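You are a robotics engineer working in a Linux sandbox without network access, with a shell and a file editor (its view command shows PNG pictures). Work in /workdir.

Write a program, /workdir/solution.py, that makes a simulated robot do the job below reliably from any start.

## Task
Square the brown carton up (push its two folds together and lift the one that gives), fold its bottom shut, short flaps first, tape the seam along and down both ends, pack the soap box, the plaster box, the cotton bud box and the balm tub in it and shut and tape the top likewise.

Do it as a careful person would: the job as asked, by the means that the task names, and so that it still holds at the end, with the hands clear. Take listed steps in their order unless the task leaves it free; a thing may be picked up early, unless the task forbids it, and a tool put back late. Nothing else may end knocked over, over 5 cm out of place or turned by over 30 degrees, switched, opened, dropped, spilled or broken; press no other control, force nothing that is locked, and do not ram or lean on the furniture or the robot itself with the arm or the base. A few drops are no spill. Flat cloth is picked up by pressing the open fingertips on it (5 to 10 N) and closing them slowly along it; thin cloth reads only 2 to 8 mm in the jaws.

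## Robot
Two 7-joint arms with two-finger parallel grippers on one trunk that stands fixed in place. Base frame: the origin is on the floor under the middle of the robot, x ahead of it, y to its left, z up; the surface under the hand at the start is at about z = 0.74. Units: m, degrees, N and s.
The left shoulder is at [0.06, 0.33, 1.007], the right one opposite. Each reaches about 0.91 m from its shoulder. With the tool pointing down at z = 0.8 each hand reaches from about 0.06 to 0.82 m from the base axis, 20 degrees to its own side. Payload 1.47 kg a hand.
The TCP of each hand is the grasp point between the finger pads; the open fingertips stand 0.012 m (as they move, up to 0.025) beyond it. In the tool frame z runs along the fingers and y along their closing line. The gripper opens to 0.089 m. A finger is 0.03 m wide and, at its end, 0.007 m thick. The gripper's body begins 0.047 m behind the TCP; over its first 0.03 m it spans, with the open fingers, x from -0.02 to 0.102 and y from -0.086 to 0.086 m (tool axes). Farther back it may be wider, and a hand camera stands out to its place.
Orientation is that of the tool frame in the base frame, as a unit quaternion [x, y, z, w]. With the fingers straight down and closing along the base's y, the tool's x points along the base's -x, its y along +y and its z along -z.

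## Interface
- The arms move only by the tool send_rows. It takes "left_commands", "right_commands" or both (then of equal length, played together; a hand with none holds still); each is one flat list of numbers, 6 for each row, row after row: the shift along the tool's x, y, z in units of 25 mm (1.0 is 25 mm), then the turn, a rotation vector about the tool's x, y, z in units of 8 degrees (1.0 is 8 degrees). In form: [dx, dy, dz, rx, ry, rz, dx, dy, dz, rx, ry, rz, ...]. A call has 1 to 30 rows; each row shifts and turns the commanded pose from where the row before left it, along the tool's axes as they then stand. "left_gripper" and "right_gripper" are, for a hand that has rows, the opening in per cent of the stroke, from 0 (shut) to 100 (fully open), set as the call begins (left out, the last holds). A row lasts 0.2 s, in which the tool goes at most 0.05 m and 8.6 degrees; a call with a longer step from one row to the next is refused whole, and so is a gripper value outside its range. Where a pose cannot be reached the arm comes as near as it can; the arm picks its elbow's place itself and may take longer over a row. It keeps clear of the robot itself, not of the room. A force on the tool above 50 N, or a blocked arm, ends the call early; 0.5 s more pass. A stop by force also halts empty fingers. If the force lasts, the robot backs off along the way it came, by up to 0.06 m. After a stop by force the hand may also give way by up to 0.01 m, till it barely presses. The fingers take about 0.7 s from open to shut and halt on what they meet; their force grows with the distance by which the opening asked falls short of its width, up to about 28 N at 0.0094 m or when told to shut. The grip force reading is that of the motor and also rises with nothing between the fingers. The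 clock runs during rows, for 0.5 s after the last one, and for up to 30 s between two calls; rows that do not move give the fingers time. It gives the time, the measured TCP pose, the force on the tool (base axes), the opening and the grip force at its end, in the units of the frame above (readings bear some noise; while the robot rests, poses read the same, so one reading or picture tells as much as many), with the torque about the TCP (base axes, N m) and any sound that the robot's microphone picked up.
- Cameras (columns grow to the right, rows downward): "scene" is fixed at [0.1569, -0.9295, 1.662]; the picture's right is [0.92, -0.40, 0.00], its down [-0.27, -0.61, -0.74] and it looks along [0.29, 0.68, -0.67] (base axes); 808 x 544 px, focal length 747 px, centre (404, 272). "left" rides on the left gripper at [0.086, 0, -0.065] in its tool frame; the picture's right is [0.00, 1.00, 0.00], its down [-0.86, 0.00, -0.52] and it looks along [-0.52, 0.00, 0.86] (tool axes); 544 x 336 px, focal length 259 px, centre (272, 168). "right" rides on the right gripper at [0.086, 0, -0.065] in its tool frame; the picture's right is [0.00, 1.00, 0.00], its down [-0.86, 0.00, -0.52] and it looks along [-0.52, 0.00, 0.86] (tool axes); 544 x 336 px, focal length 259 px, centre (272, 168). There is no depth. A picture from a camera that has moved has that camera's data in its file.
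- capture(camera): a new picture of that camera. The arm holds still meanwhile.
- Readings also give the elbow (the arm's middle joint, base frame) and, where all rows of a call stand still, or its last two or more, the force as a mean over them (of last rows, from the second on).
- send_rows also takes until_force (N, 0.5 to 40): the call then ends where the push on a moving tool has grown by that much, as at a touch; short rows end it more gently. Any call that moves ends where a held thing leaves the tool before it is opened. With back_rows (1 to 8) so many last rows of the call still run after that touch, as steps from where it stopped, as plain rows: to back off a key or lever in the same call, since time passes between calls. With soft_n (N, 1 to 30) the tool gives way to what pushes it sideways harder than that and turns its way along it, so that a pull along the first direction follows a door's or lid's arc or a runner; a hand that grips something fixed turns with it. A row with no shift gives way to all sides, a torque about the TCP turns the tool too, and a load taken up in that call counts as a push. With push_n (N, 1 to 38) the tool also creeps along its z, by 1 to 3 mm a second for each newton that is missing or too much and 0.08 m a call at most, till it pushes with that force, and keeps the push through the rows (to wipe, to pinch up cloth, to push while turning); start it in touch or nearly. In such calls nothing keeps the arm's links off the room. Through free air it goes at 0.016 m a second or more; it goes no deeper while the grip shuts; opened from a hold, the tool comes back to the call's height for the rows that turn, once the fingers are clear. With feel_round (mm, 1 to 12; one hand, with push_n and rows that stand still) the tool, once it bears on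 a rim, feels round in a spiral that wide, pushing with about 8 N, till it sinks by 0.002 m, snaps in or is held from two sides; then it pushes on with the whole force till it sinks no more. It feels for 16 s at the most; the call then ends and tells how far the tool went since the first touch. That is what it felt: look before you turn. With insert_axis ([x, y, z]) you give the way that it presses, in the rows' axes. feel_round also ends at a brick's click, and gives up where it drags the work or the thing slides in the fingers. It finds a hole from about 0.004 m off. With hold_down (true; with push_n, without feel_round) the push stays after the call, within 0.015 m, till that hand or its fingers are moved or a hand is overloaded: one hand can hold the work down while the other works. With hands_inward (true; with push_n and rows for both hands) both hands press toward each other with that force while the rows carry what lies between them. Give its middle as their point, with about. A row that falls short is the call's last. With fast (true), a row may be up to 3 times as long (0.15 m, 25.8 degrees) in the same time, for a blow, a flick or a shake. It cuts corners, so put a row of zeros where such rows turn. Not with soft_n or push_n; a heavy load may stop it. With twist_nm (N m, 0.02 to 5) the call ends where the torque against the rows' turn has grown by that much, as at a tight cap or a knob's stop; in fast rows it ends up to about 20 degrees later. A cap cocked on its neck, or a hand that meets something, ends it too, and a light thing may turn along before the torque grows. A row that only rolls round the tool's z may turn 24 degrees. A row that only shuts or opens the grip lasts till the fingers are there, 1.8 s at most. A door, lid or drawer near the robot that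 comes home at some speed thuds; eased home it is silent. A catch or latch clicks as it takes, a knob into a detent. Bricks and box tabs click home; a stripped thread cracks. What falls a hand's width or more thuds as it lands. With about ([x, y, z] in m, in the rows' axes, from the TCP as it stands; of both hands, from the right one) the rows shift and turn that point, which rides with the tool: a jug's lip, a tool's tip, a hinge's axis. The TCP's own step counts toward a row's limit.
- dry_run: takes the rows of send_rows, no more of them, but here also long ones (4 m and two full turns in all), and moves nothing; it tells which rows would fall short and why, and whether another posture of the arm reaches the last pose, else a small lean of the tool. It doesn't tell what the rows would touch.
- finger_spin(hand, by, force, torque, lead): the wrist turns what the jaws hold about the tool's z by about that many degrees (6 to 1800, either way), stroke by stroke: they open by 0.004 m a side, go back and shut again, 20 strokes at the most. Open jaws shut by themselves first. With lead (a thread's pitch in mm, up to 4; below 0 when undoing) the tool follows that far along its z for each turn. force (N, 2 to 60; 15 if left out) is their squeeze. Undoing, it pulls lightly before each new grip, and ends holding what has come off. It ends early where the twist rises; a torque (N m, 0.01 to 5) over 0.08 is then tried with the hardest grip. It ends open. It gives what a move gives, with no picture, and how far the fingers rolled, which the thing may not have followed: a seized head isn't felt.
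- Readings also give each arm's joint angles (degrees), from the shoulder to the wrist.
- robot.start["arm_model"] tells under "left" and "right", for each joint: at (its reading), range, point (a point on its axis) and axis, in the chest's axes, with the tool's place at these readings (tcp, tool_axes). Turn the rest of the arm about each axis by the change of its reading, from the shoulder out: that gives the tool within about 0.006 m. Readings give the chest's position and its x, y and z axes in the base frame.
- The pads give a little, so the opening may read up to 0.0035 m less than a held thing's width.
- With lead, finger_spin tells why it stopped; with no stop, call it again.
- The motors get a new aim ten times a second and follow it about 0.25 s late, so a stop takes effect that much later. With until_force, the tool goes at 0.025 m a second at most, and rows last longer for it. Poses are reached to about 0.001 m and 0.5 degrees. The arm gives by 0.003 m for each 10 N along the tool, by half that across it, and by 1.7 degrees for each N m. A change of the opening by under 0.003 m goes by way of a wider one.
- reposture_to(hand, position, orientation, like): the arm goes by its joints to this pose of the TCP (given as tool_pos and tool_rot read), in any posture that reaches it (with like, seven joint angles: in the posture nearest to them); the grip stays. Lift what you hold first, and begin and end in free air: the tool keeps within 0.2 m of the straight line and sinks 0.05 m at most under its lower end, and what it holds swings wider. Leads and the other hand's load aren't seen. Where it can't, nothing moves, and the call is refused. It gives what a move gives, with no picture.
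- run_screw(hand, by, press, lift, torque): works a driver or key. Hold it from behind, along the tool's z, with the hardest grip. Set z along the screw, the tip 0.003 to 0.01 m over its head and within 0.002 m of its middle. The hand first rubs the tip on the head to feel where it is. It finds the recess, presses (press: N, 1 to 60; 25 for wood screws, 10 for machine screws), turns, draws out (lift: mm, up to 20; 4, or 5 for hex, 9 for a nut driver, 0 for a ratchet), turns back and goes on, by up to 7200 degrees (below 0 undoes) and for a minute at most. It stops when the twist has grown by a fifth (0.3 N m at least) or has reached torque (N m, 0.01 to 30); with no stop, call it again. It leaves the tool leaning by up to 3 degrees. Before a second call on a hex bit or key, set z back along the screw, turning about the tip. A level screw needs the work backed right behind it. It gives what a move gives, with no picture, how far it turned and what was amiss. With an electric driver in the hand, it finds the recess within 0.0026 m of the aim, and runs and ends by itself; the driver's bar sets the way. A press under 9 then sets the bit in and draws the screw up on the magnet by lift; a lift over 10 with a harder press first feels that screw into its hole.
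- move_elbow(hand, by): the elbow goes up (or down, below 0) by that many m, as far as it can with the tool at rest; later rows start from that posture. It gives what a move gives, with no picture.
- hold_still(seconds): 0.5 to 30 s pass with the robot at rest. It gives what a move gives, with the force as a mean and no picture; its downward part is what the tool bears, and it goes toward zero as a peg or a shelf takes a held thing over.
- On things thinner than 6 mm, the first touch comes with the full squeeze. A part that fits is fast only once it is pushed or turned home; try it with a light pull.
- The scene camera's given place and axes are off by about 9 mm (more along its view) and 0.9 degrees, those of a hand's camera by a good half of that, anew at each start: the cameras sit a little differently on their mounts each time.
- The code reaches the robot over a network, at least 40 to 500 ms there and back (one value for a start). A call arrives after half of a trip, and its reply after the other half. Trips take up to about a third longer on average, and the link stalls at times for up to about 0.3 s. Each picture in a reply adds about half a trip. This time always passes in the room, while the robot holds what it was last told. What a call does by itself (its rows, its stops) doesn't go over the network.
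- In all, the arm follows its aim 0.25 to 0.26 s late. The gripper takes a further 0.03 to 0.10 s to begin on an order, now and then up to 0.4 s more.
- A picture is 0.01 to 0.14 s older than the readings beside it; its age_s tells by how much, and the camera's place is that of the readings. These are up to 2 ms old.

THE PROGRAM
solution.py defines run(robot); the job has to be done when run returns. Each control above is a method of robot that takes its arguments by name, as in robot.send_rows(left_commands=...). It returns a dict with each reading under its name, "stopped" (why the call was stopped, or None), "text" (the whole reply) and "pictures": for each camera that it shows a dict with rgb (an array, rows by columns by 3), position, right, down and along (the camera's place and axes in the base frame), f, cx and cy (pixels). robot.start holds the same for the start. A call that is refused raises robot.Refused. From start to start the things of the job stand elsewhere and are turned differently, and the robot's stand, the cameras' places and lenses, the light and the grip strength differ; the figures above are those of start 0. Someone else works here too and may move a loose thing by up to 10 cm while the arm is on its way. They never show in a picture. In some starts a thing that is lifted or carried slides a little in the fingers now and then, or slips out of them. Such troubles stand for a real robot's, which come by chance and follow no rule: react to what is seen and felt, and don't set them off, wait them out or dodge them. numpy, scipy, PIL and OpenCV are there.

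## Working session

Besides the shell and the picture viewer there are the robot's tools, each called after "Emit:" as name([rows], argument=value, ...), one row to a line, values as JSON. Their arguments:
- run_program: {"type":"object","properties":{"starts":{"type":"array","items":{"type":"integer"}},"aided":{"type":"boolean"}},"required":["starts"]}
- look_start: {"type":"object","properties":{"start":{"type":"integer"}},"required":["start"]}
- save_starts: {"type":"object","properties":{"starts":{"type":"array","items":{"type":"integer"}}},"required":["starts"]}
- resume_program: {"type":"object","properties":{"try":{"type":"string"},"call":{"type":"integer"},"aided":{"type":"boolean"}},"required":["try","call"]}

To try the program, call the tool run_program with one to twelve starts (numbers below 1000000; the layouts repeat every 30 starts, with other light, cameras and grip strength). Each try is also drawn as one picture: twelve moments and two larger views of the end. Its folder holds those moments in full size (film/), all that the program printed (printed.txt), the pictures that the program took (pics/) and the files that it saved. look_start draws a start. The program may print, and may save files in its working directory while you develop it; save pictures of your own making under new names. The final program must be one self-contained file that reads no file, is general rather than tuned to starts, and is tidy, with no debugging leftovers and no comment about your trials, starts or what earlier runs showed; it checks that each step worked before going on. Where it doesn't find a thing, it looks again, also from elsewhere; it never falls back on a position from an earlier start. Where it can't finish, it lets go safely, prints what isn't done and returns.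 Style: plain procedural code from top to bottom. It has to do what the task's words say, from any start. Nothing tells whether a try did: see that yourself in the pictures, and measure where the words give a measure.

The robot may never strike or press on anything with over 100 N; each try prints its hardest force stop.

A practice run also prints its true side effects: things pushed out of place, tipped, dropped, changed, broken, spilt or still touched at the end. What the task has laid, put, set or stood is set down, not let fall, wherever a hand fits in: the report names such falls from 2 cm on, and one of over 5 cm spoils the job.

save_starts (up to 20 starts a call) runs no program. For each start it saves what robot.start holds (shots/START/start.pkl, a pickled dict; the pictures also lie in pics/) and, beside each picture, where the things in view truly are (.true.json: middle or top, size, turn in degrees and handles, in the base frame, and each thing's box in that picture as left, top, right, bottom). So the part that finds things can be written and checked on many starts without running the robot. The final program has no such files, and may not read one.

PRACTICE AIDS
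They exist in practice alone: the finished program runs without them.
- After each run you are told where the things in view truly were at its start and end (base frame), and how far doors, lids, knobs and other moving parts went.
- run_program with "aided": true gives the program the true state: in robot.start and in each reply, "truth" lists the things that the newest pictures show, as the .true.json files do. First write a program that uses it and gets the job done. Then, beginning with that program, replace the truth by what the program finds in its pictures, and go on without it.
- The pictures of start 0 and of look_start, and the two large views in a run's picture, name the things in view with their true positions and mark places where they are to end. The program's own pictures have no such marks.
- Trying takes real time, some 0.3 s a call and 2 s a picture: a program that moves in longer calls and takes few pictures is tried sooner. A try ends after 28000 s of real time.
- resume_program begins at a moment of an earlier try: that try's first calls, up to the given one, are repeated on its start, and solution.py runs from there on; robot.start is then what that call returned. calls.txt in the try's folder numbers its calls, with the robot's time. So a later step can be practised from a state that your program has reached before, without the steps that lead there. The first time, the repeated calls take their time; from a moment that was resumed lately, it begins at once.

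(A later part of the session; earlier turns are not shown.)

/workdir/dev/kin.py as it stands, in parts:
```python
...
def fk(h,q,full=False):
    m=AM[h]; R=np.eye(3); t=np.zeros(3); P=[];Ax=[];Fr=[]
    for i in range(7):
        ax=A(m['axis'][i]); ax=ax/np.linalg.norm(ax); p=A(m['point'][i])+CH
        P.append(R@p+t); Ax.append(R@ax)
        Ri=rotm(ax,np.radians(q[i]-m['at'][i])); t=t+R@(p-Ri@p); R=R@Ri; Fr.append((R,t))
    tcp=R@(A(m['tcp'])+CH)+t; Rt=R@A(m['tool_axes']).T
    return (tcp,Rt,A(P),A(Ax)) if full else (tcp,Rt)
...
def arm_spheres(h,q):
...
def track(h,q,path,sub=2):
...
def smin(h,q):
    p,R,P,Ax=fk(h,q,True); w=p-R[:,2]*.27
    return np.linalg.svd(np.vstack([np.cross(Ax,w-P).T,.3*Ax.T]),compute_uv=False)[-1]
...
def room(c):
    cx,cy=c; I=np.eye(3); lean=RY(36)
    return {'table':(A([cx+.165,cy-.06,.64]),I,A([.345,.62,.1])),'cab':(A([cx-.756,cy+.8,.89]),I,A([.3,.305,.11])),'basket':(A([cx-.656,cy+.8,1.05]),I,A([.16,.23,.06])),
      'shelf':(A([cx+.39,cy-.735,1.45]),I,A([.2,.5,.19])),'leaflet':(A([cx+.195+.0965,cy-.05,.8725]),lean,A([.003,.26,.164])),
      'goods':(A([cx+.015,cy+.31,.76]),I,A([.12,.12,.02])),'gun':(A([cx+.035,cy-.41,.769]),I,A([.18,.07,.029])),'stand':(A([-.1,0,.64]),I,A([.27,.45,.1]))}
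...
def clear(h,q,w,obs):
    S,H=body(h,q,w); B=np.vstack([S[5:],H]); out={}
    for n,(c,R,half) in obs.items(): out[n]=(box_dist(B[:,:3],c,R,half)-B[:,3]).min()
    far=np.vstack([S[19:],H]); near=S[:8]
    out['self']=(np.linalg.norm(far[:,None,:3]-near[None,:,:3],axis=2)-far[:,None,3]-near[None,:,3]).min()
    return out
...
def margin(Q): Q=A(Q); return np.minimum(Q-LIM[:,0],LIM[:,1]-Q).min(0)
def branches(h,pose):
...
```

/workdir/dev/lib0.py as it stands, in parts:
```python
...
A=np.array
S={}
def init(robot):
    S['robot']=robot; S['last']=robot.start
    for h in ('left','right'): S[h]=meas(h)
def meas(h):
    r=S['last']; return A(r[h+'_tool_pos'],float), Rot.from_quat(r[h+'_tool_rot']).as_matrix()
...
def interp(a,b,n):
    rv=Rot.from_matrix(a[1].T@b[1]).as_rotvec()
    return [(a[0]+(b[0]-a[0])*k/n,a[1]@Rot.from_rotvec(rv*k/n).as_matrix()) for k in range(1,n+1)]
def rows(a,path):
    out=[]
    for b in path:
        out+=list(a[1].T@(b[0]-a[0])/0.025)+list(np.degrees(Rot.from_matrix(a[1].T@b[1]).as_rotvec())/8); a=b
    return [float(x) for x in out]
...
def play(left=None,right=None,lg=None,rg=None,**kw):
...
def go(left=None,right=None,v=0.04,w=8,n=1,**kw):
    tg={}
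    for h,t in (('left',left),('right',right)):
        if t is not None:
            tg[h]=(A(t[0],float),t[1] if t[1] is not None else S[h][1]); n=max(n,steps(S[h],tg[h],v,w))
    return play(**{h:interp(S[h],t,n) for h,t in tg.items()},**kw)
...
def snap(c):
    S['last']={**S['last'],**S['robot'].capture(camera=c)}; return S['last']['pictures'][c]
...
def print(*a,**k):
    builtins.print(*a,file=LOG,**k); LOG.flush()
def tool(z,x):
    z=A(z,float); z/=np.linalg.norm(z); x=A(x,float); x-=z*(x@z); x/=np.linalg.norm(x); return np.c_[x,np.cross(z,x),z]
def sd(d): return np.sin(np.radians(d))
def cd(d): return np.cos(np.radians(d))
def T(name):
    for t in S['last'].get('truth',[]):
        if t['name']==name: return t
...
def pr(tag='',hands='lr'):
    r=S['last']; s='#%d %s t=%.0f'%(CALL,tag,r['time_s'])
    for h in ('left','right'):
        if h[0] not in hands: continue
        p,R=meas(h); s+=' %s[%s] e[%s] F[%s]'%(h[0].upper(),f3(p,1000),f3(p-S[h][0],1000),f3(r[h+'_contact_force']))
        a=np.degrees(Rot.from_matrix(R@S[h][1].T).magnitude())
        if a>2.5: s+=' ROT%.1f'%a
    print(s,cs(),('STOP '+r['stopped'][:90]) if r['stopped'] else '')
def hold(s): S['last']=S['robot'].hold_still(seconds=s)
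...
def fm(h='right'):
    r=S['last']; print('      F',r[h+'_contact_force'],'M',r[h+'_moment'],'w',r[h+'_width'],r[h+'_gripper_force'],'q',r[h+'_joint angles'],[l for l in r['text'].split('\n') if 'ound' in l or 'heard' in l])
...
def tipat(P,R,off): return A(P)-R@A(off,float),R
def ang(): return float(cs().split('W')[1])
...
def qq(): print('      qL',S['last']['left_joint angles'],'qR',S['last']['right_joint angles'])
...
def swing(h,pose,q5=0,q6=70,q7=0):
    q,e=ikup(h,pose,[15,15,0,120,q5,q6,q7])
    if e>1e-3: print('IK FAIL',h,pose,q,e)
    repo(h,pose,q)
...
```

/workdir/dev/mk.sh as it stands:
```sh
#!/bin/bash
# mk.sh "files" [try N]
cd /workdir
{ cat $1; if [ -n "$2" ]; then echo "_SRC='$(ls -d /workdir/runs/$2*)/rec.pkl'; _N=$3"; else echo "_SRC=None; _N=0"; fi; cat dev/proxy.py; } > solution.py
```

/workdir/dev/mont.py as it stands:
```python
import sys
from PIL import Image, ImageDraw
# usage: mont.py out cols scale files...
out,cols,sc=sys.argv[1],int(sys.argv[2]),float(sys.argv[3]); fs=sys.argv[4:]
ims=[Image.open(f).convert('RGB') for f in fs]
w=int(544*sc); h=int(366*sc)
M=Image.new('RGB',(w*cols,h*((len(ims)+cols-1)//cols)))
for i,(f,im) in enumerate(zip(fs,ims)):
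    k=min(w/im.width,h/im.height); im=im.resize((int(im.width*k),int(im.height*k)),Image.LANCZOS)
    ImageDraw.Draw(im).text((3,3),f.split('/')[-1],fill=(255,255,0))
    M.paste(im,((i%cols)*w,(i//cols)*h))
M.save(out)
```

```bash
cd /workdir; cat runs/021_start5/log.txt | cut -c1-260
```

```text
7 0.7435 10 0.7487 20 0 | 14:5.6 | edges 5723,1019,7432 5725,-2627,7579 C[0.573,-0.006,0.742] y-90 t0 W5.6
17 0.7435 10 0.7487 20 0.04 | 14:2.1 16:5.6 | edges 5736,997,7435 5722,-2645,7576 C[0.574,-0.008,0.742] y-90 t0 W5.6
26 0.7435 10 0.7465 20 0 | 15:4.9 | edges 5739,996,7434 5729,-2650,7548 C[0.574,-0.008,0.742] y-90 t0 W4.9
38 0.7435 10 0.7505 20 0 | 13:2.0 16:2.0 19:2.1 23:4.2 | edges 5746,965,7438 5728,-2656,7586 C[0.573,-0.011,0.742] y-90 t0 W4.2
54 0.7415 3 0.7435 3 0 | 19:2.0 24:2.0 27:2.0 31:2.0 33:2.0 38:2.0 39:2.0 44:2.0 | edges 5779,994,7403 5729,-2744,7497 C[0.577,-0.009,0.743] y-91 t1 W2.0
69 0.7415 3 0.7435 4 0.04 | 20:2.0 23:2.0 27:2.0 31:2.0 34:2.0 37:2.0 41:2.0 | edges 5779,1001,7402 5718,-2733,7509 C[0.576,-0.016,0.747] y-91 t1 W2.0
77 0.7415 3 0.7487 20 0 | | edges 5740,961,7417 5733,-2694,7573 C[0.573,-0.012,0.742] y-90 t0 W4.5
94 0.7455 10 0.7487 20 0 | 14:2.0 18:2.0 20:2.1 -2:2.0 2:2.0 4:2.0 4:2.0 4:2.0 3:2.0 | edges 5737,599,7499 5704,-2335,7568 C[0.576,-0.001,0.742] y-90 t0 W2.0
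109 0.7435 10 0.7435 4 0.04 | 20:2.0 23:2.0 28:2.0 31:2.0 32:2.0 37:2.0 2:2.0 | edges 5803,1523,7451 5749,-2161,7510 C[0.577,0.044,0.742] y-90 t0 W2.0
124 0.7435 10 0.7435 0 0.04 | 24:2.0 27:2.0 29:2.0 32:2.0 35:2.8 39:2.6 43:2.7 | edges 5801,1465,7416 5736,-2263,7477 C[0.579,0.032,0.745] y-90 t2 W2.7
```

```bash
cd /workdir
cat > dev/e3.py <<'EOF'
def square():
    c=A(T('brown carton')['centre']); x=c[0]; yl=c[1]+0.11; yh=c[1]-0.11; yr=yh-0.15
    w=0.030; zr=0.748
    def L(y,lean): # leading lower edge of the shut fingers
        R=tool([0,-sd(lean),-cd(lean)],X); return tipat([x,y,max(0.7432,0.7408+0.014*sd(lean))],R,[0,0.007,0.0243])
    def Rr(y,z,lean): # pad edge of the outer finger
        R=tool([0,sd(lean),-cd(lean)],X); return tipat([x,y,z],R,[0,w/2,0.0248])
    up=lambda p,h:(p[0]+[0,0,h],p[1])
    swing('right',up(Rr(yr-0.015,zr,20),0.15)); swing('left',up(L(yl+0.012,10),0.15))
    go(left=up(L(yl+0.012,10),0.03),right=up(Rr(yr-0.015,zr,20),0.03),lg=0,rg=w/0.089*100,n=5)
    go(left=L(yl+0.012,10),right=Rr(yr-0.015,zr,20),v=0.005); pr('down'); fm(); qq()
    go(left=L(yl-0.018,10),right=Rr(yr+0.015,zr,20),n=10); pr('in')
    p,R=meas('left'); yA=(p+R@[0,0.007,0.0243])[1]; p,R=meas('right'); yC=(p+R@[0,w/2,0.0248])[1]; print('folds',yA,yC,yl,yr)
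    def at(t,pre,dz):
        sh=0.04*min(t-2,88)/88
        return L(yA-sh-pre,10+15*np.clip((t-20)/50,0,1)),Rr(yC-sh+0.15*(1-cd(t))+pre*cd(t),zr+0.15*(sd(t)-sd(2))-dz,20)
    th0=2
    for th1 in (8,15,30,45,60,70,80):
        P=[at(t,np.interp(t,[0,10,30,80],[0.018,0.018,0.006,0.002]),np.interp(t,[0,20,60,80],[0,0,0.005,0.007])) for t in np.linspace(th0,th1,6)[1:]]
        play(left=[p[0] for p in P],right=[p[1] for p in P]); pr('th%d'%th1); th0=th1
    snap('right'); snap('scene')
    S['sq']=(x,yA,yC,w,at)
def run(robot):
    init(robot)
    square()
EOF
dev/mk.sh "dev/lib0.py dev/e3.py"
```

```text
(no output)
```

Emit:
run_program(starts=[5], aided=true)

```text
start 5: the program ran to its end; ended at 28 s after 14 calls; force stops 0; side effects: carton right is still touched; carton left is still touched; picture: runs/022_start5/film.png
truly, at the start (base frame, m): brown carton middle [0.571, -0.005, 0.742], turned -90.0 degrees; soap box middle [0.524, 0.305, 0.761], turned -90.0 degrees; brown carton inside top [0.526, -0.005, 0.818], turned -90.0 degrees; plaster box middle [0.524, 0.215, 0.759], turned -90.0 degrees; cotton bud box middle [0.646, 0.305, 0.763], turned -90.0 degrees; balm tub middle [0.646, 0.215, 0.762], turned -90.0 degrees; brown carton back bottom flap middle [0.482, -0.155, 0.751], turned to 0.0 degrees (shut 90.0, open 0.0); brown carton right bottom flap middle [0.486, -0.19, 0.744], turned to -0.0 degrees (shut 90.0, open 0.0); brown carton front bottom flap middle [0.482, -0.005, 0.742], turned to 0.0 degrees (shut 90.0, open 0.0); brown carton left bottom flap middle [0.486, 0.03, 0.748], turned to 0.0 degrees (shut 90.0, open 0.0); brown carton back wall middle [0.571, -0.155, 0.751], turned to 178.0 degrees (shut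 90.0, open 0.0); brown carton right wall middle [0.571, -0.19, 0.744], turned to 2.0 degrees (shut 90.0, open 0.0); goods board middle [0.586, 0.26, 0.744], turned -90.0 degrees; brown carton left wall middle [0.571, 0.03, 0.748], turned to 2.0 degrees (shut 90.0, open 0.0); brown carton back top flap middle [0.66, -0.155, 0.751], turned to 0.0 degrees (shut 90.0, open 0.0); brown carton right top flap middle [0.656, -0.19, 0.744], turned to -0.0 degrees (shut 90.0, open 0.0)
truly, at the end (base frame, m): brown carton middle [0.573, -0.045, 0.742], turned -90.0 degrees; soap box middle [0.524, 0.305, 0.761], turned -90.0 degrees; brown carton inside top [0.528, -0.045, 0.819], turned -90.0 degrees; plaster box middle [0.524, 0.215, 0.759], turned -90.0 degrees; cotton bud box middle [0.646, 0.305, 0.763], turned -90.0 degrees; balm tub middle [0.646, 0.215, 0.762], turned -90.0 degrees; brown carton left wall middle [0.572, 0.054, 0.818], turned to 80.2 degrees (shut 90.0, open 0.0); brown carton right wall middle [0.573, -0.17, 0.817], turned to 80.2 degrees (shut 90.0, open 0.0); brown carton left bottom flap middle [0.488, 0.054, 0.818], turned to 0.0 degrees (shut 90.0, open 0.0); brown carton left top flap middle [0.657, 0.054, 0.818], turned to 0.0 degrees (shut 90.0, open 0.0); brown carton back wall middle [0.573, -0.071, 0.893], turned to 99.8 degrees (shut 90.0, open 0.0); brown carton right bottom flap middle [0.488, -0.17, 0.817], turned to -0.0 degrees (shut 90.0, open 0.0); brown carton right top flap middle [0.658, -0.169, 0.817], turned to -0.0 degrees (shut 90.0, open 0.0); brown carton back bottom flap middle [0.484, -0.071, 0.893], turned to 0.0 degrees (shut 90.0, open 0.0); brown carton back top flap middle [0.662, -0.07, 0.893], turned to 0.0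 degrees (shut 90.0, open 0.0); brown carton front bottom flap middle [0.484, -0.045, 0.742], turned to 0.0 degrees (shut 90.0, open 0.0)
truly, parts that move: brown carton back bottom flap turns from 90 (shut) to 0 (open) degrees: 0 at the start, 0 to 0 on the way, 0 at the end; brown carton right bottom flap turns from 90 (shut) to 0 (open) degrees: -0 at the start, -0 to -0 on the way, -0 at the end; brown carton front bottom flap turns from 90 (shut) to 0 (open) degrees: 0 at the start, 0 to 0 on the way, 0 at the end; brown carton left bottom flap turns from 90 (shut) to 0 (open) degrees: 0 at the start, 0 to 0 on the way, 0 at the end; brown carton back wall turns from 90 (shut) to 0 (open) degrees: 178 at the start, 99.8 to 178 on the way, 99.8 at the end; brown carton right wall turns from 90 (shut) to 0 (open) degrees: 2 at the start, 2 to 80.2 on the way, 80.2 at the end; brown carton left wall turns from 90 (shut) to 0 (open) degrees: 2 at the start, 2 to 80.2 on the way, 80.2 at the end; brown carton back top flap turns from 90 (shut) to 0 (open) degrees: 0 at the start, 0 to 0 on the way, 0 at the end
```

```bash
cd /workdir; cat runs/022_start5/log.txt | cut -c1-220; python3 dev/mont.py tmp/a.png 2 1 $(ls runs/022_start5/pics/*.png | grep -v 000_)
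```

```text
#4 down t=11 L[570,128,765] e[-1,-0,-1] F[0,1,-1] R[571,-274,776] e[-0,1,0] F[-1,0,-0] C[0.571,-0.005,0.742] y-90 t0 W2.0 
      F [-0.6, 0.0, -0.5] M [0.0, 0.01, -0.01] w 0.0298 0.1 q [-0.1, 25.8, 0.4, 117.6, 31.0, 40.7, -24.0] []
      qL [16.0, 30.2, 3.4, 112.9, 13.5, 34.6, 7.9] qR [-0.1, 25.8, 0.4, 117.6, 31.0, 40.7, -24.0]
#5 in t=14 L[574,111,766] e[3,13,1] F[-2,16,3] R[572,-258,777] e[1,-14,0] F[0,-16,0] C[0.574,-0.007,0.742] y-90 t0 W2.2 
folds 0.10050644096267485 -0.2642850031135024 0.105 -0.265
#6 th8 t=16 L[575,109,767] e[4,18,1] F[0,22,3] R[573,-258,794] e[2,-16,2] F[0,-20,1] C[0.575,-0.009,0.742] y-91 t0 W8.7 
#7 th15 t=18 L[575,106,766] e[4,15,1] F[0,18,3] R[573,-258,811] e[2,-13,1] F[0,-16,2] C[0.575,-0.012,0.742] y-91 t0 W15.7 
#8 th30 t=20 L[572,100,766] e[1,6,-0] F[-0,9,0] R[573,-252,847] e[2,-6,2] F[0,-9,2] C[0.573,-0.02,0.742] y-90 t0 W30.3 
#9 th45 t=21 L[573,96,765] e[2,6,-1] F[0,8,-1] R[572,-236,877] e[1,-5,3] F[0,-7,4] C[0.573,-0.027,0.742] y-90 t0 W45.0 
#10 th60 t=23 L[571,91,766] e[0,5,0] F[1,6,-1] R[573,-213,901] e[2,-5,5] F[-1,-6,6] C[0.573,-0.035,0.743] y-90 t0 W60.5 
#11 th70 t=25 L[572,90,765] e[1,7,-1] F[-0,9,-2] R[573,-195,912] e[2,-5,5] F[-0,-6,8] C[0.573,-0.038,0.742] y-90 t0 W68.8 
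#12 th80 t=27 L[572,85,765] e[1,6,-1] F[-1,8,-1] R[573,-175,919] e[2,-5,7] F[-2,-5,9] C[0.573,-0.045,0.742] y-90 t0 W80.2 
```

View /workdir/tmp/a.png

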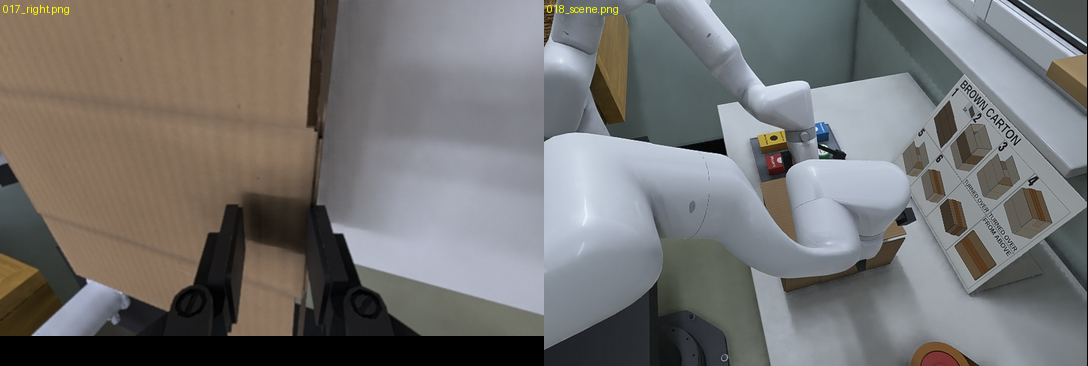

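```bash
cd /workdir; python3 - <<'EOF'
s=open('dev/e3.py').read()
s+='''    x,yA,yC,w,at=S['sq']
    yB=yC-0.04+0.15
    def top(t,dz,lean=-6):
        R=tool([0,sd(lean),-cd(lean)],X); return tipat([x,yB-0.15*cd(t)+0.031,0.7465+0.15*sd(t)-dz],R,[0,-w/2-0.0035,0.0248])
    go(right=top(84,0.005),n=8); pr('press')
    go(left=(S['left'][0]+[0,0.012,0.004],None),n=3); pr('left off')
    go(left=(S['left'][0]+[0,0.12,0.16],None)); pr('left away')
    def dz(t): return np.interp(t,[85,110,125],[0.005,0.003,0.001])
    def arc(a,b): play(right=[top(t,dz(t)) for t in np.linspace(a,b,int(abs(a-b)/3)+2)[1:]]); pr('arc %d'%b,'r')
    arc(84,100); arc(100,115); arc(115,125)
    cur=125
    for mx,secs in ((125,10),(130,0),(130,5),(130,10),(130,30),(135,0),(135,30),(140,0),(140,30)):
        arc(cur,mx)
        if secs: hold(secs)
        arc(mx,90); go(right=top(90,-0.008),n=3); hold(2); pr('=== rest after %d %ds'%(mx,secs),'r')
        W=ang()
        if W<78:
            go(right=top(W,-0.008),n=3); go(left=at(80,0.002,0)[0]); go(right=top(W,0.005),n=3); arc(W,88);  go(left=(S['left'][0]+[0,0.12,0.16],None)); cur=88
        else:
            c=A(T('brown carton')['centre']); yB=c[1]-0.11
            go(right=top(W,-0.008),n=3); go(right=top(W,0.005),n=3); cur=W
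'''
open('dev/e3.py','w').write(s)
EOF
dev/mk.sh "dev/lib0.py dev/e3.py" 022 14
```

```text
(no output)
```

Emit:
resume_program(try="022_start5", call=14, aided=true)

```text
start 5: the program ran to its end; ended at 374 s after 93 calls; force stops 0; side effects: none; picture: runs/023_start5/film.png
truly, at the start (base frame, m): brown carton middle [0.571, -0.005, 0.742], turned -90.0 degrees; soap box middle [0.524, 0.305, 0.761], turned -90.0 degrees; brown carton inside top [0.526, -0.005, 0.818], turned -90.0 degrees; plaster box middle [0.524, 0.215, 0.759], turned -90.0 degrees; cotton bud box middle [0.646, 0.305, 0.763], turned -90.0 degrees; balm tub middle [0.646, 0.215, 0.762], turned -90.0 degrees; brown carton back bottom flap middle [0.482, -0.155, 0.751], turned to 0.0 degrees (shut 90.0, open 0.0); brown carton right bottom flap middle [0.486, -0.19, 0.744], turned to -0.0 degrees (shut 90.0, open 0.0); brown carton front bottom flap middle [0.482, -0.005, 0.742], turned to 0.0 degrees (shut 90.0, open 0.0); brown carton left bottom flap middle [0.486, 0.03, 0.748], turned to 0.0 degrees (shut 90.0, open 0.0); brown carton back wall middle [0.571, -0.155, 0.751], turned to 178.0 degrees (shut 90.0, open 0.0); brown carton right wall middle [0.571, -0.19, 0.744], turned to 2.0 degrees (shut 90.0, open 0.0); goods board middle [0.586, 0.26, 0.744], turned -90.0 degrees; brown carton left wall middle [0.571, 0.03, 0.748], turned to 2.0 degrees (shut 90.0, open 0.0); brown carton back top flap middle [0.66, -0.155, 0.751], turned to 0.0 degrees (shut 90.0, open 0.0); brown carton right top flap middle [0.656, -0.19, 0.744], turned to -0.0 degrees (shut 90.0, open 0.0)
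truly, at the end (base frame, m): brown carton middle [0.573, -0.05, 0.742], turned -90.0 degrees; soap box middle [0.524, 0.305, 0.761], turned -90.0 degrees; brown carton inside top [0.528, -0.05, 0.818], turned -90.0 degrees; plaster box middle [0.524, 0.215, 0.759], turned -90.0 degrees; cotton bud box middle [0.646, 0.305, 0.763], turned -90.0 degrees; balm tub middle [0.646, 0.215, 0.762], turned -90.0 degrees; brown carton back wall middle [0.572, -0.197, 0.777], turned to 168.0 degrees (shut 90.0, open 0.0); brown carton back bottom flap middle [0.483, -0.196, 0.777], turned to 0.0 degrees (shut 90.0, open 0.0); brown carton back top flap middle [0.661, -0.198, 0.777], turned to 0.0 degrees (shut 90.0, open 0.0); brown carton right wall middle [0.571, -0.234, 0.757], turned to 12.0 degrees (shut 90.0, open 0.0); goods board middle [0.586, 0.26, 0.744], turned -90.0 degrees; brown carton left wall middle [0.573, -0.013, 0.761], turned to 12.0 degrees (shut 90.0, open 0.0); brown carton right bottom flap middle [0.487, -0.233, 0.757], turned to -0.0 degrees (shut 90.0, open 0.0); brown carton right top flap middle [0.656, -0.235, 0.757], turned to -0.0 degrees (shut 90.0, open 0.0); brown carton front bottom flap middle [0.484, -0.05, 0.742], turned to 0.1 degrees (shut 90.0, open 0.0); brown carton front top flap middle [0.662, -0.051, 0.742], turned to 0.1 degrees (shut 90.0, open 0.0)
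truly, parts that move: brown carton back bottom flap turns from 90 (shut) to 0 (open) degrees: 0 at the start, 0 to 0 on the way, 0 at the end; brown carton right bottom flap turns from 90 (shut) to 0 (open) degrees: -0 at the start, -0 to -0 on the way, -0 at the end; brown carton front bottom flap turns from 90 (shut) to 0 (open) degrees: 0 at the start, 0 to 0.1 on the way, 0.1 at the end; brown carton left bottom flap turns from 90 (shut) to 0 (open) degrees: 0 at the start, 0 to 0 on the way, 0 at the end; brown carton back wall turns from 90 (shut) to 0 (open) degrees: 178 at the start, 99.8 to 178 on the way, 168 at the end; brown carton right wall turns from 90 (shut) to 0 (open) degrees: 2 at the start, 2 to 80.2 on the way, 12 at the end; brown carton left wall turns from 90 (shut) to 0 (open) degrees: 2 at the start, 2 to 80.2 on the way, 12 at the end; brown carton back top flap turns from 90 (shut) to 0 (open) degrees: 0 at the start, 0 to 0 on the way, 0 at the end
```

```bash
cd /workdir; tail -n +13 runs/023_start5/log.txt | cut -c1-200
```

```text
#15 press t=30 L[570,79,767] e[-1,-1,1] F[0,0,-0] R[571,-155,917] e[0,-1,-0] F[0,-1,0] C[0.572,-0.049,0.742] y-90 t0 W29.7 
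#16 left off t=32 L[571,92,771] e[0,0,2] F[-0,-0,-0] R[571,-155,918] e[0,-1,0] F[0,0,-0] C[0.572,-0.049,0.742] y-90 t0 W29.7 
#17 left away t=34 L[571,209,929] e[-0,-2,-1] F[0,-0,-1] R[571,-155,918] e[0,-1,0] F[-0,0,0] C[0.572,-0.049,0.742] y-90 t0 W29.7 
#18 arc 100 t=36 R[571,-114,917] e[-0,-1,-0] F[0,-0,0] C[0.572,-0.049,0.742] y-90 t0 W29.7 
#19 arc 115 t=38 R[571,-76,907] e[0,-0,0] F[-0,-0,0] C[0.572,-0.049,0.742] y-90 t0 W29.7 
#20 arc 125 t=39 R[571,-53,895] e[0,-0,0] F[1,1,1] C[0.572,-0.049,0.742] y-90 t0 W29.7 
#21 arc 125 t=40 R[571,-54,895] e[-0,-1,-0] F[-1,-0,0] C[0.572,-0.049,0.742] y-90 t0 W29.7 
#23 arc 90 t=54 R[572,-140,920] e[1,-1,2] F[0,0,0] C[0.572,-0.049,0.742] y-90 t0 W29.7 
#25 === rest after 125 10s t=58 R[571,-140,932] e[-0,-0,1] F[-0,-1,0] C[0.572,-0.049,0.742] y-90 t0 W29.7 
#29 arc 88 t=68 R[571,-144,919] e[-0,-0,1] F[-0,0,0] C[0.572,-0.05,0.742] y-90 t0 W27.1 
#31 arc 130 t=74 R[573,-42,887] e[2,0,0] F[-0,0,1] C[0.572,-0.05,0.742] y-90 t0 W27.1 
#32 arc 90 t=77 R[570,-139,918] e[-1,0,-0] F[0,1,-0] C[0.572,-0.05,0.742] y-90 t0 W27.1 
#34 === rest after 130 0s t=81 R[570,-138,931] e[-1,1,0] F[0,0,-0] C[0.572,-0.05,0.742] y-90 t0 W27.1 
#38 arc 88 t=91 R[571,-143,919] e[-0,2,1] F[-0,-0,1] C[0.572,-0.05,0.742] y-90 t0 W24.9 
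#40 arc 130 t=96 R[571,-41,888] e[-0,2,1] F[1,-1,-1] C[0.572,-0.05,0.742] y-90 t0 W24.9 
#42 arc 90 t=106 R[571,-138,919] e[0,1,0] F[1,0,0] C[0.572,-0.05,0.742] y-90 t0 W24.9 
#44 === rest after 130 5s t=110 R[571,-139,931] e[-0,0,0] F[-0,-0,-0] C[0.572,-0.05,0.742] y-90 t0 W24.9 
#48 arc 88 t=120 R[571,-143,920] e[0,1,2] F[0,1,-1] C[0.573,-0.05,0.742] y-90 t0 W22.0 
#50 arc 130 t=126 R[572,-42,888] e[1,1,1] F[-0,0,-0] C[0.573,-0.05,0.742] y-90 t0 W22.0 
#52 arc 90 t=140 R[571,-138,919] e[0,1,1] F[-0,-1,0] C[0.573,-0.05,0.742] y-90 t0 W22.0 
#54 === rest after 130 10s t=144 R[572,-138,932] e[1,2,1] F[1,1,-0] C[0.573,-0.05,0.742] y-90 t0 W22.0 
#58 arc 88 t=154 R[571,-143,918] e[0,2,-0] F[0,-0,1] C[0.573,-0.05,0.742] y-90 t0 W19.5 
#60 arc 130 t=160 R[570,-42,889] e[-1,1,2] F[-1,0,0] C[0.573,-0.05,0.742] y-90 t0 W19.5 
#62 arc 90 t=194 R[571,-138,918] e[-0,1,-1] F[-1,0,-1] C[0.573,-0.05,0.742] y-90 t0 W19.5 
#64 === rest after 130 30s t=198 R[571,-138,931] e[0,1,-0] F[-0,-0,0] C[0.573,-0.05,0.742] y-90 t0 W19.5 
#68 arc 88 t=209 R[573,-143,918] e[2,1,0] F[0,0,0] C[0.573,-0.05,0.742] y-90 t0 W17.5 
#70 arc 135 t=215 R[571,-31,879] e[0,2,1] F[-1,-0,0] C[0.573,-0.05,0.742] y-90 t0 W17.5 
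#71 arc 90 t=219 R[572,-138,918] e[1,1,-0] F[0,0,1] C[0.573,-0.05,0.742] y-90 t0 W17.5 
#73 === rest after 135 0s t=223 R[571,-138,931] e[0,1,-0] F[0,0,0] C[0.573,-0.05,0.742] y-90 t0 W17.5 
#77 arc 88 t=233 R[571,-142,918] e[0,2,-0] F[0,0,0] C[0.573,-0.05,0.742] y-90 t0 W15.0 
#79 arc 135 t=239 R[571,-31,878] e[0,2,0] F[0,1,1] C[0.573,-0.05,0.742] y-90 t0 W15.0 
#81 arc 90 t=274 R[572,-137,918] e[1,2,-0] F[0,0,-1] C[0.573,-0.05,0.742] y-90 t0 W15.0 
#83 === rest after 135 30s t=278 R[571,-137,931] e[0,2,0] F[-0,0,1] C[0.573,-0.05,0.742] y-90 t0 W15.0 
#87 arc 88 t=289 R[571,-142,917] e[-0,2,-1] F[0,-0,-0] C[0.573,-0.05,0.742] y-90 t0 W13.9 
#89 arc 140 t=295 R[571,-23,868] e[0,1,-0] F[-0,0,0] C[0.573,-0.05,0.742] y-90 t0 W13.9 
#90 arc 90 t=299 R[570,-139,919] e[-1,0,0] F[0,0,0] C[0.573,-0.05,0.742] y-90 t0 W13.9 
#92 === rest after 140 0s t=303 R[570,-138,930] e[-1,1,-1] F[-0,0,-0] C[0.573,-0.05,0.742] y-90 t0 W13.9 
#96 arc 88 t=314 R[571,-142,918] e[0,2,-0] F[-1,0,-0] C[0.573,-0.05,0.742] y-90 t0 W13.0 
#98 arc 140 t=320 R[572,-21,868] e[1,3,-0] F[-1,1,1] C[0.573,-0.05,0.742] y-90 t0 W13.0 
#100 arc 90 t=355 R[570,-138,918] e[-1,1,-1] F[-0,0,-0] C[0.573,-0.05,0.742] y-90 t0 W13.0 
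#102 === rest after 140 30s t=359 R[570,-137,930] e[-1,2,-1] F[1,0,0] C[0.573,-0.05,0.742] y-90 t0 W13.0 
#106 arc 88 t=371 R[572,-141,918] e[1,4,0] F[0,-0,-0] C[0.573,-0.05,0.742] y-90 t0 W12.0 
```

```bash
cd /workdir; python3 - <<'EOF'
s=open('dev/e3.py').read()
s=s[:s.index("    x,yA,yC,w,at=S['sq']")]
s+='''    x,yA,yC,w,at=S['sq']
    yB=yC-0.04+0.15
    def top(t,dz,lean=0):
        R=tool([0,sd(lean),-cd(lean)],X); return tipat([x,yB-0.15*cd(t),0.7465+0.15*sd(t)-dz],R,[0,w/2,0.0248])
    print(S['right'][0],top(80,0.0107,20)[0])
    go(left=(S['left'][0]+[0,0.002,0],None),right=top(86,0.010,10),n=6); pr('press')
    go(left=(S['left'][0]+[0,0.003,0],None),right=top(92,0.007,2),n=6); pr('press')
    go(left=(S['left'][0]+[0,0.012,0.004],None),n=3); pr('left off')
    go(left=(S['left'][0]+[0,0.12,0.16],None)); pr('left away')
    def dz(t): return np.interp(t,[85,110,125],[0.005,0.003,0.001])
    def arc(a,b):
        play(right=[top(t,dz(t)) for t in np.linspace(a,b,int(abs(a-b)/3)+2)[1:]]); pr('arc %d'%b,'r')
        assert abs(ang()-b)<25
    arc(92,100); arc(100,115); arc(115,125)
    cur=125
    for mx,secs in ((130,0),(130,5),(130,10),(130,30),(135,0),(135,30),(140,0),(140,30)):
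        arc(cur,mx)
        if secs: hold(secs)
        arc(mx,80); go(right=top(80,-0.008),n=3); hold(2); pr('=== rest after %d %ds'%(mx,secs),'r')
        W=ang()
        c=A(T('brown carton')['centre']); yB=c[1]-0.11
        if W<82:
            go(right=top(W,-0.012),n=3); l=at(80,0.002,0)[0]; l=(l[0]+[0,c[1]+0.045+0.005,0],l[1]); go(left=(l[0]+[0,0.02,0.01],l[1])); go(left=l,n=3); go(right=top(W,0.005),n=3); arc(W,90);  go(left=(S['left'][0]+[0,0.12,0.16],None)); cur=90
        else:
            go(right=top(W,-0.008),n=3); go(right=top(W,0.005),n=3); cur=W
'''
open('dev/e3.py','w').write(s)
EOF
dev/mk.sh "dev/lib0.py dev/e3.py" 022 14
```

```text
(no output)
```

Emit:
resume_program(try="022_start5", call=14, aided=true)

```text
start 5: the program ran to its end; ended at 240 s after 65 calls; force stops 0; side effects: carton back is still touched; picture: runs/024_start5/film.png
truly, at the start (base frame, m): brown carton middle [0.571, -0.005, 0.742], turned -90.0 degrees; soap box middle [0.524, 0.305, 0.761], turned -90.0 degrees; brown carton inside top [0.526, -0.005, 0.818], turned -90.0 degrees; plaster box middle [0.524, 0.215, 0.759], turned -90.0 degrees; cotton bud box middle [0.646, 0.305, 0.763], turned -90.0 degrees; balm tub middle [0.646, 0.215, 0.762], turned -90.0 degrees; brown carton back bottom flap middle [0.482, -0.155, 0.751], turned to 0.0 degrees (shut 90.0, open 0.0); brown carton right bottom flap middle [0.486, -0.19, 0.744], turned to -0.0 degrees (shut 90.0, open 0.0); brown carton front bottom flap middle [0.482, -0.005, 0.742], turned to 0.0 degrees (shut 90.0, open 0.0); brown carton left bottom flap middle [0.486, 0.03, 0.748], turned to 0.0 degrees (shut 90.0, open 0.0); brown carton back wall middle [0.571, -0.155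, 0.751], turned to 178.0 degrees (shut 90.0, open 0.0); brown carton right wall middle [0.571, -0.19, 0.744], turned to 2.0 degrees (shut 90.0, open 0.0); goods board middle [0.586, 0.26, 0.744], turned -90.0 degrees; brown carton left wall middle [0.571, 0.03, 0.748], turned to 2.0 degrees (shut 90.0, open 0.0); brown carton back top flap middle [0.66, -0.155, 0.751], turned to 0.0 degrees (shut 90.0, open 0.0); brown carton right top flap middle [0.656, -0.19, 0.744], turned to -0.0 degrees (shut 90.0, open 0.0)
truly, at the end (base frame, m): brown carton middle [0.578, -0.137, 0.742], turned -91.0 degrees; soap box middle [0.524, 0.305, 0.761], turned -90.0 degrees; brown carton inside top [0.533, -0.137, 0.818], turned -91.0 degrees; brown carton back wall middle [0.579, -0.031, 0.851], turned to 45.0 degrees (shut 90.0, open 0.0); brown carton right wall middle [0.577, -0.195, 0.798], turned to 135.0 degrees (shut 90.0, open 0.0); brown carton back bottom flap middle [0.49, -0.03, 0.851], turned to 0.0 degrees (shut 90.0, open 0.0); brown carton right bottom flap middle [0.492, -0.195, 0.798], turned to 0.0 degrees (shut 90.0, open 0.0); brown carton back top flap middle [0.668, -0.032, 0.851], turned to 0.0 degrees (shut 90.0, open 0.0); brown carton right top flap middle [0.662, -0.196, 0.798], turned to 0.0 degrees (shut 90.0, open 0.0); brown carton front bottom flap middle [0.489, -0.136, 0.742], turned to 0.1 degrees (shut 90.0, open 0.0); brown carton left wall middle [0.579, 0.027, 0.795], turned to 135.0 degrees (shut 90.0, open 0.0); brown carton front top flap middle [0.667, -0.138, 0.742], turned to 0.2 degrees (shut 90.0, open 0.0); brown carton left bottom flap middle [0.495, 0.028, 0.795], turned to -0.0 degrees (shut 90.0, open 0.0); brown carton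 left top flap middle [0.664, 0.026, 0.795], turned to -0.0 degrees (shut 90.0, open 0.0); goods board middle [0.586, 0.26, 0.744], turned -90.0 degrees; red tape gun middle [0.642, -0.423, 0.769], turned 8.0 degrees
truly, parts that move: brown carton back bottom flap turns from 90 (shut) to 0 (open) degrees: 0 at the start, 0 to 0 on the way, 0 at the end; brown carton right bottom flap turns from 90 (shut) to 0 (open) degrees: -0 at the start, -0 to -0 on the way, 0 at the end; brown carton front bottom flap turns from 90 (shut) to 0 (open) degrees: 0 at the start, 0 to 0.1 on the way, 0.1 at the end; brown carton left bottom flap turns from 90 (shut) to 0 (open) degrees: 0 at the start, 0 to 0 on the way, -0 at the end; brown carton back wall turns from 90 (shut) to 0 (open) degrees: 178 at the start, 45 to 178 on the way, 45 at the end; brown carton right wall turns from 90 (shut) to 0 (open) degrees: 2 at the start, 2 to 135 on the way, 135 at the end; brown carton left wall turns from 90 (shut) to 0 (open) degrees: 2 at the start, 2 to 135 on the way, 135 at the end; brown carton back top flap turns from 90 (shut) to 0 (open) degrees: 0 at the start, 0 to 0 on the way, 0 at the end
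Traceback (most recent call last):
  File "solution.py", line 244, in run
    try: _run(_Proxy(robot,_SRC,_N))
         ~~~~^^^^^^^^^^^^^^^^^^^^^^^
  File "solution.py", line 204, in run
    arc(mx,80); go(right=top(80,-0.008),n=3); hold(2); pr('=== rest after %d %ds'%(mx,secs),'r')
    ~~~^^^^^^^
  File "solution.py", line 198, in arc
    assert abs(ang()-b)<25
           ^^^^^^^^^^^^^^^
AssertionError
```

```bash
cd /workdir; tail -n +13 runs/024_start5/log.txt | cut -c1-200
```

```text
[ 0.571  -0.1698  0.9119] [ 0.571  -0.1747  0.912 ]
#15 press t=30 L[572,88,765] e[1,7,-1] F[0,10,-1] R[574,-160,919] e[3,-6,6] F[-2,-8,9] C[0.574,-0.046,0.742] y-90 t0 W83.6 
#16 press t=32 L[570,86,764] e[-0,1,-1] F[-0,4,-2] R[572,-137,917] e[1,-2,3] F[0,-3,3] C[0.572,-0.076,0.743] y-90 t0 W103.6 
#17 left off t=34 L[572,96,771] e[1,-1,2] F[0,0,0] R[572,-136,917] e[1,-1,2] F[1,-1,4] C[0.571,-0.076,0.742] y-90 t0 W103.8 
#18 left away t=36 L[569,216,930] e[-2,-1,-0] F[1,0,-0] R[571,-136,917] e[0,-1,2] F[1,1,3] C[0.571,-0.076,0.742] y-90 t0 W103.8 
#19 arc 100 t=37 R[571,-122,917] e[0,0,0] F[-1,-1,3] C[0.571,-0.068,0.742] y-90 t0 W104.6 STOP stopped in row 3 (right hand): the held thing left the tool; the commanded pose is now the
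#20 arc 115 t=39 R[570,-77,906] e[-1,-1,1] F[0,0,0] C[0.571,-0.06,0.742] y-90 t0 W116.6 
#21 arc 125 t=40 R[571,-54,894] e[0,-0,1] F[-1,-0,2] C[0.571,-0.06,0.742] y-90 t0 W125.7 
#22 arc 130 t=42 R[571,-44,886] e[0,-1,1] F[1,0,1] C[0.57,-0.06,0.742] y-90 t0 W130.2 
#23 arc 80 t=46 R[571,-167,920] e[-0,-1,6] F[-2,-1,9] C[0.571,-0.062,0.742] y-90 t0 W81.0 
#25 === rest after 130 0s t=50 R[570,-165,926] e[-1,0,-1] F[-0,0,0] C[0.571,-0.062,0.742] y-90 t0 W74.9 
#30 arc 90 t=59 R[571,-158,919] e[-0,-1,2] F[-0,-1,5] C[0.571,-0.062,0.742] y-91 t0 W78.7 
#32 arc 130 t=64 R[572,-61,885] e[1,-1,0] F[-1,2,4] C[0.572,-0.088,0.742] y-91 t0 W131.0 
#34 arc 80 t=74 R[571,-185,920] e[-0,-2,6] F[-2,-2,11] C[0.572,-0.09,0.742] y-91 t0 W81.1 
#36 === rest after 130 5s t=78 R[570,-183,926] e[-0,-0,-1] F[-0,-0,0] C[0.572,-0.09,0.742] y-91 t0 W81.2 
#41 arc 90 t=86 R[573,-188,921] e[2,-3,4] F[0,-3,6] C[0.573,-0.1,0.742] y-91 t0 W92.2 
#43 arc 130 t=91 R[571,-88,884] e[-0,0,-1] F[0,0,1] C[0.571,-0.101,0.742] y-90 t0 W131.5 
#45 arc 80 t=106 R[571,-211,920] e[-0,0,6] F[-2,-1,7] C[0.573,-0.102,0.742] y-90 t0 W81.6 
#47 === rest after 130 10s t=110 R[569,-210,927] e[-2,1,-0] F[0,0,-0] C[0.572,-0.102,0.742] y-90 t0 W81.5 
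#52 arc 90 t=118 R[572,-200,922] e[1,-3,5] F[0,-4,8] C[0.575,-0.108,0.742] y-91 t0 W88.7 
#54 arc 130 t=123 R[570,-100,885] e[-1,0,-1] F[-0,2,2] C[0.572,-0.11,0.742] y-90 t0 W131.3 
#56 arc 80 t=158 R[572,-224,920] e[1,-1,6] F[-4,-2,12] C[0.574,-0.114,0.742] y-90 t0 W82.8 
#58 === rest after 130 30s t=162 R[570,-224,926] e[-1,-1,-1] F[-0,-0,0] C[0.574,-0.114,0.742] y-91 t0 W82.5 
#61 arc 135 t=169 R[571,-102,878] e[0,1,1] F[-1,-2,4] C[0.573,-0.115,0.742] y-90 t0 W135.0 
#62 arc 80 t=174 R[572,-236,919] e[1,-1,5] F[-4,-1,10] C[0.575,-0.121,0.742] y-90 t0 W81.9 
#64 === rest after 135 0s t=178 R[571,-236,921] e[0,0,-0] F[1,0,0] C[0.575,-0.121,0.742] y-90 t0 W81.6 
#69 arc 90 t=185 R[573,-220,921] e[2,-5,4] F[-0,-4,7] C[0.576,-0.122,0.742] y-90 t0 W82.7 
#71 arc 135 t=191 R[573,-111,878] e[2,-1,2] F[-0,-0,4] C[0.576,-0.136,0.742] y-90 t0 W135.0 
#73 arc 80 t=226 R[572,-243,921] e[1,-1,7] F[-5,-1,12] C[0.577,-0.139,0.742] y-91 t0 W82.4 
#75 === rest after 135 30s t=230 R[572,-242,927] e[1,-0,-0] F[-0,0,-0] C[0.577,-0.139,0.742] y-91 t0 W82.3 
#78 arc 140 t=238 R[576,-122,877] e[5,-3,10] F[-3,-6,17] C[0.581,-0.135,0.742] y-90 t0 W135.0 
#79 arc 80 t=240 R[571,-127,878] e[0,0,0] F[-0,0,-0] C[0.578,-0.137,0.742] y-91 t0 W134.9 STOP stopped in row 4 (right hand): the held thing left the tool; the commanded pose is now the
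```

```bash
cd /workdir
cat > tmp/s2.py <<'EOF'
import sys; sys.path.insert(0,'/workdir/dev')
from kin import *
ROLLER=A([0.1415,-0.0505,0])
def gunframe(C,t,beta):
    gx=-(cd(beta)*t+sd(beta)*Z); gy=-sd(beta)*t+cd(beta)*Z; G=np.c_[gx,gy,np.cross(gx,gy)]; return C-G@ROLLER,G
def tape(c,t,top):
    e=.125; return [(c-e*t+Z*(top-.045),95),(c-e*t+Z*(top+.012),95),(c+Z*(top+.012),65),(c+e*t+Z*(top+.012),38),(c+e*t+Z*(top-.05),38),(c+e*t+Z*(top-.05),55)]
h='right'
for ag,camx in ((0,-1),(0,1),(35,-1),(35,1)):
 gp=A([-.062-.02*sd(ag),-.019,.003]); gR=tool([sd(ag),0,-cd(ag)],[camx,0,0])
 for psi in (-90,-60,-30,0,30,45,60,90):
  t=A([-cd(psi),-sd(psi),0]); res=[]
  for cx,cy in ((.371,-.005),(.571,-.005)):
    obs=room((cx,cy)); obs.pop('gun'); best=(-9,'none')
    for dx,dy in ((.04,-.02),(.04,-.12),(-.06,-.02),(-.06,-.12)):
      if (cx<.45)!=(dx>0): continue
      worst=(9,'')
      for top in (.847,.922):
        fr=[gunframe(C,t,b) for C,b in tape(A([cx+dx,cy+dy,0]),t,top)]; path=[(o+G@gp,G@gR) for o,G in fr]; b=(-9,'none')
        for q in branches(h,path[0]):
          Q=track(h,q,path); m=margin(Q); cl=[clear(h,x,.022,obs) for x in Q]
          for c,x,(o,G) in zip(cl,Q,fr):
              S=arm_spheres(h,x)[:19]; he=o+G@[-.15,-.019,0]; c['handle']=(np.linalg.norm(S[:,:3]-he,axis=1)-S[:,3]-.015).min()
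          k=min(((c[n],n) for c in cl for n in c)); sm=min(smin(h,x) for x in Q)
          sc=min(m.min()/15,k[0]/.02,sm/.08)
          if np.linalg.norm(fk(h,Q[-1])[0]-path[-1][0])>.003: sc=-5
          if sc>b[0]: b=(sc,'dy%.2f J%d %.0f %s %.3f s%.2f q6 %.0f'%(dy,m.argmin()+1,m.min(),k[1],k[0],sm,q[5]))
        worst=min(worst,b)
      best=max(best,worst)
    res.append('%5.2f %-46s'%best)
  print(ag,camx,psi,*res,flush=True)
EOF
time python3 tmp/s2.py
```

```text
0 -1 -90  0.19 dy-0.02 J4 3 self 0.020 s0.09 q6 58             0.78 dy-0.02 J7 12 self 0.081 s0.13 q6 60          
0 -1 -60 -0.25 dy-0.02 J6 -4 self 0.076 s0.12 q6 -88           0.61 dy-0.02 J6 9 stand 0.087 s0.16 q6 -78         
0 -1 -30 -0.89 dy-0.02 J6 -13 self 0.068 s0.11 q6 -76         -0.21 dy-0.02 J6 -3 stand 0.082 s0.13 q6 -71        
0 -1 0 -2.55 dy-0.02 J6 -7 self -0.051 s0.06 q6 -82         -2.28 dy-0.12 J7 -34 self 0.023 s0.09 q6 93         
0 -1 30 -2.61 dy-0.02 J7 -39 leaflet 0.009 s0.12 q6 103      -9.00 none                                          
0 -1 45 -2.83 dy-0.02 J7 -42 leaflet -0.011 s0.06 q6 113     -9.00 none                                          
0 -1 60 -4.18 dy-0.12 J4 -63 table 0.033 s0.00 q6 129        -9.00 none                                          
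0 -1 90 -9.00 none                                           -9.00 none                                          
0 1 -90  0.21 dy-0.02 J4 3 self 0.021 s0.09 q6 56             1.34 dy-0.02 J4 20 self 0.083 s0.13 q6 57          
0 1 -60 -0.71 dy-0.12 J1 -11 self 0.036 s0.06 q6 9           -1.51 dy-0.02 J7 -23 self 0.119 s0.06 q6 -59        
0 1 -30 -0.47 dy-0.02 J5 -7 self 0.050 s0.11 q6 -10          -0.42 dy-0.12 J5 -6 self 0.023 s0.08 q6 76          
0 1 0 -4.09 dy-0.02 J4 -17 self -0.082 s0.01 q6 84          0.30 dy-0.02 J4 5 self 0.026 s0.10 q6 85           
0 1 30  0.43 dy-0.02 J4 19 leaflet 0.009 s0.12 q6 103       -9.00 none                                          
0 1 45 -0.55 dy-0.12 J4 47 leaflet -0.011 s0.09 q6 120      -9.00 none                                          
0 1 60 -4.18 dy-0.12 J4 -63 table 0.033 s0.00 q6 129        -9.00 none                                          
0 1 90 -9.00 none                                           -9.00 none                                          
35 -1 -90  0.34 dy-0.02 J4 6 self 0.079 s0.03 q6 29             0.89 dy-0.12 J4 17 self 0.072 s0.07 q6 -13         
35 -1 -60  1.06 dy-0.12 J2 21 shelf 0.074 s0.09 q6 27           1.21 dy-0.12 J2 29 self 0.118 s0.10 q6 26          
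35 -1 -30  0.52 dy-0.02 J4 26 shelf 0.057 s0.04 q6 42           0.45 dy-0.12 J4 16 self 0.069 s0.04 q6 60          
35 -1 0 -1.98 dy-0.02 J4 -5 shelf -0.040 s0.04 q6 72          0.18 dy-0.02 J4 3 self 0.011 s0.06 q6 73           
35 -1 30 -1.88 dy-0.02 J4 -8 self -0.038 s0.05 q6 91          -9.00 none                                          
35 -1 45 -2.42 dy-0.12 J7 -36 shelf -0.009 s0.06 q6 107       -9.00 none                                          
35 -1 60 -9.00 none                                           -9.00 none                                          
35 -1 90 -9.00 none                                           -9.00 none                                          
35 1 -90  0.34 dy-0.02 J4 6 self 0.079 s0.03 q6 30            -0.11 dy-0.12 J6 -2 stand 0.079 s0.02 q6 -18        
35 1 -60  0.95 dy-0.12 J2 19 shelf 0.127 s0.08 q6 -39          0.11 dy-0.12 J7 2 self 0.118 s0.10 q6 26           
35 1 -30  0.51 dy-0.02 J7 21 shelf 0.057 s0.04 q6 41           0.50 dy-0.12 J4 16 self 0.067 s0.04 q6 60          
35 1 0 -1.97 dy-0.02 J4 -5 shelf -0.039 s0.04 q6 72          0.20 dy-0.02 J4 3 self 0.011 s0.06 q6 73           
35 1 30 -1.90 dy-0.02 J4 -8 self -0.038 s0.05 q6 91          -9.00 none                                          
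35 1 45 -0.98 dy-0.12 J4 36 shelf -0.020 s0.03 q6 116        -9.00 none                                          
35 1 60 -9.00 none                                           -9.00 none                                          
35 1 90 -9.00 none                                           -9.00 none                                          
real	1m14.594s
user	1m14.544s
sys	0m0.096s
```

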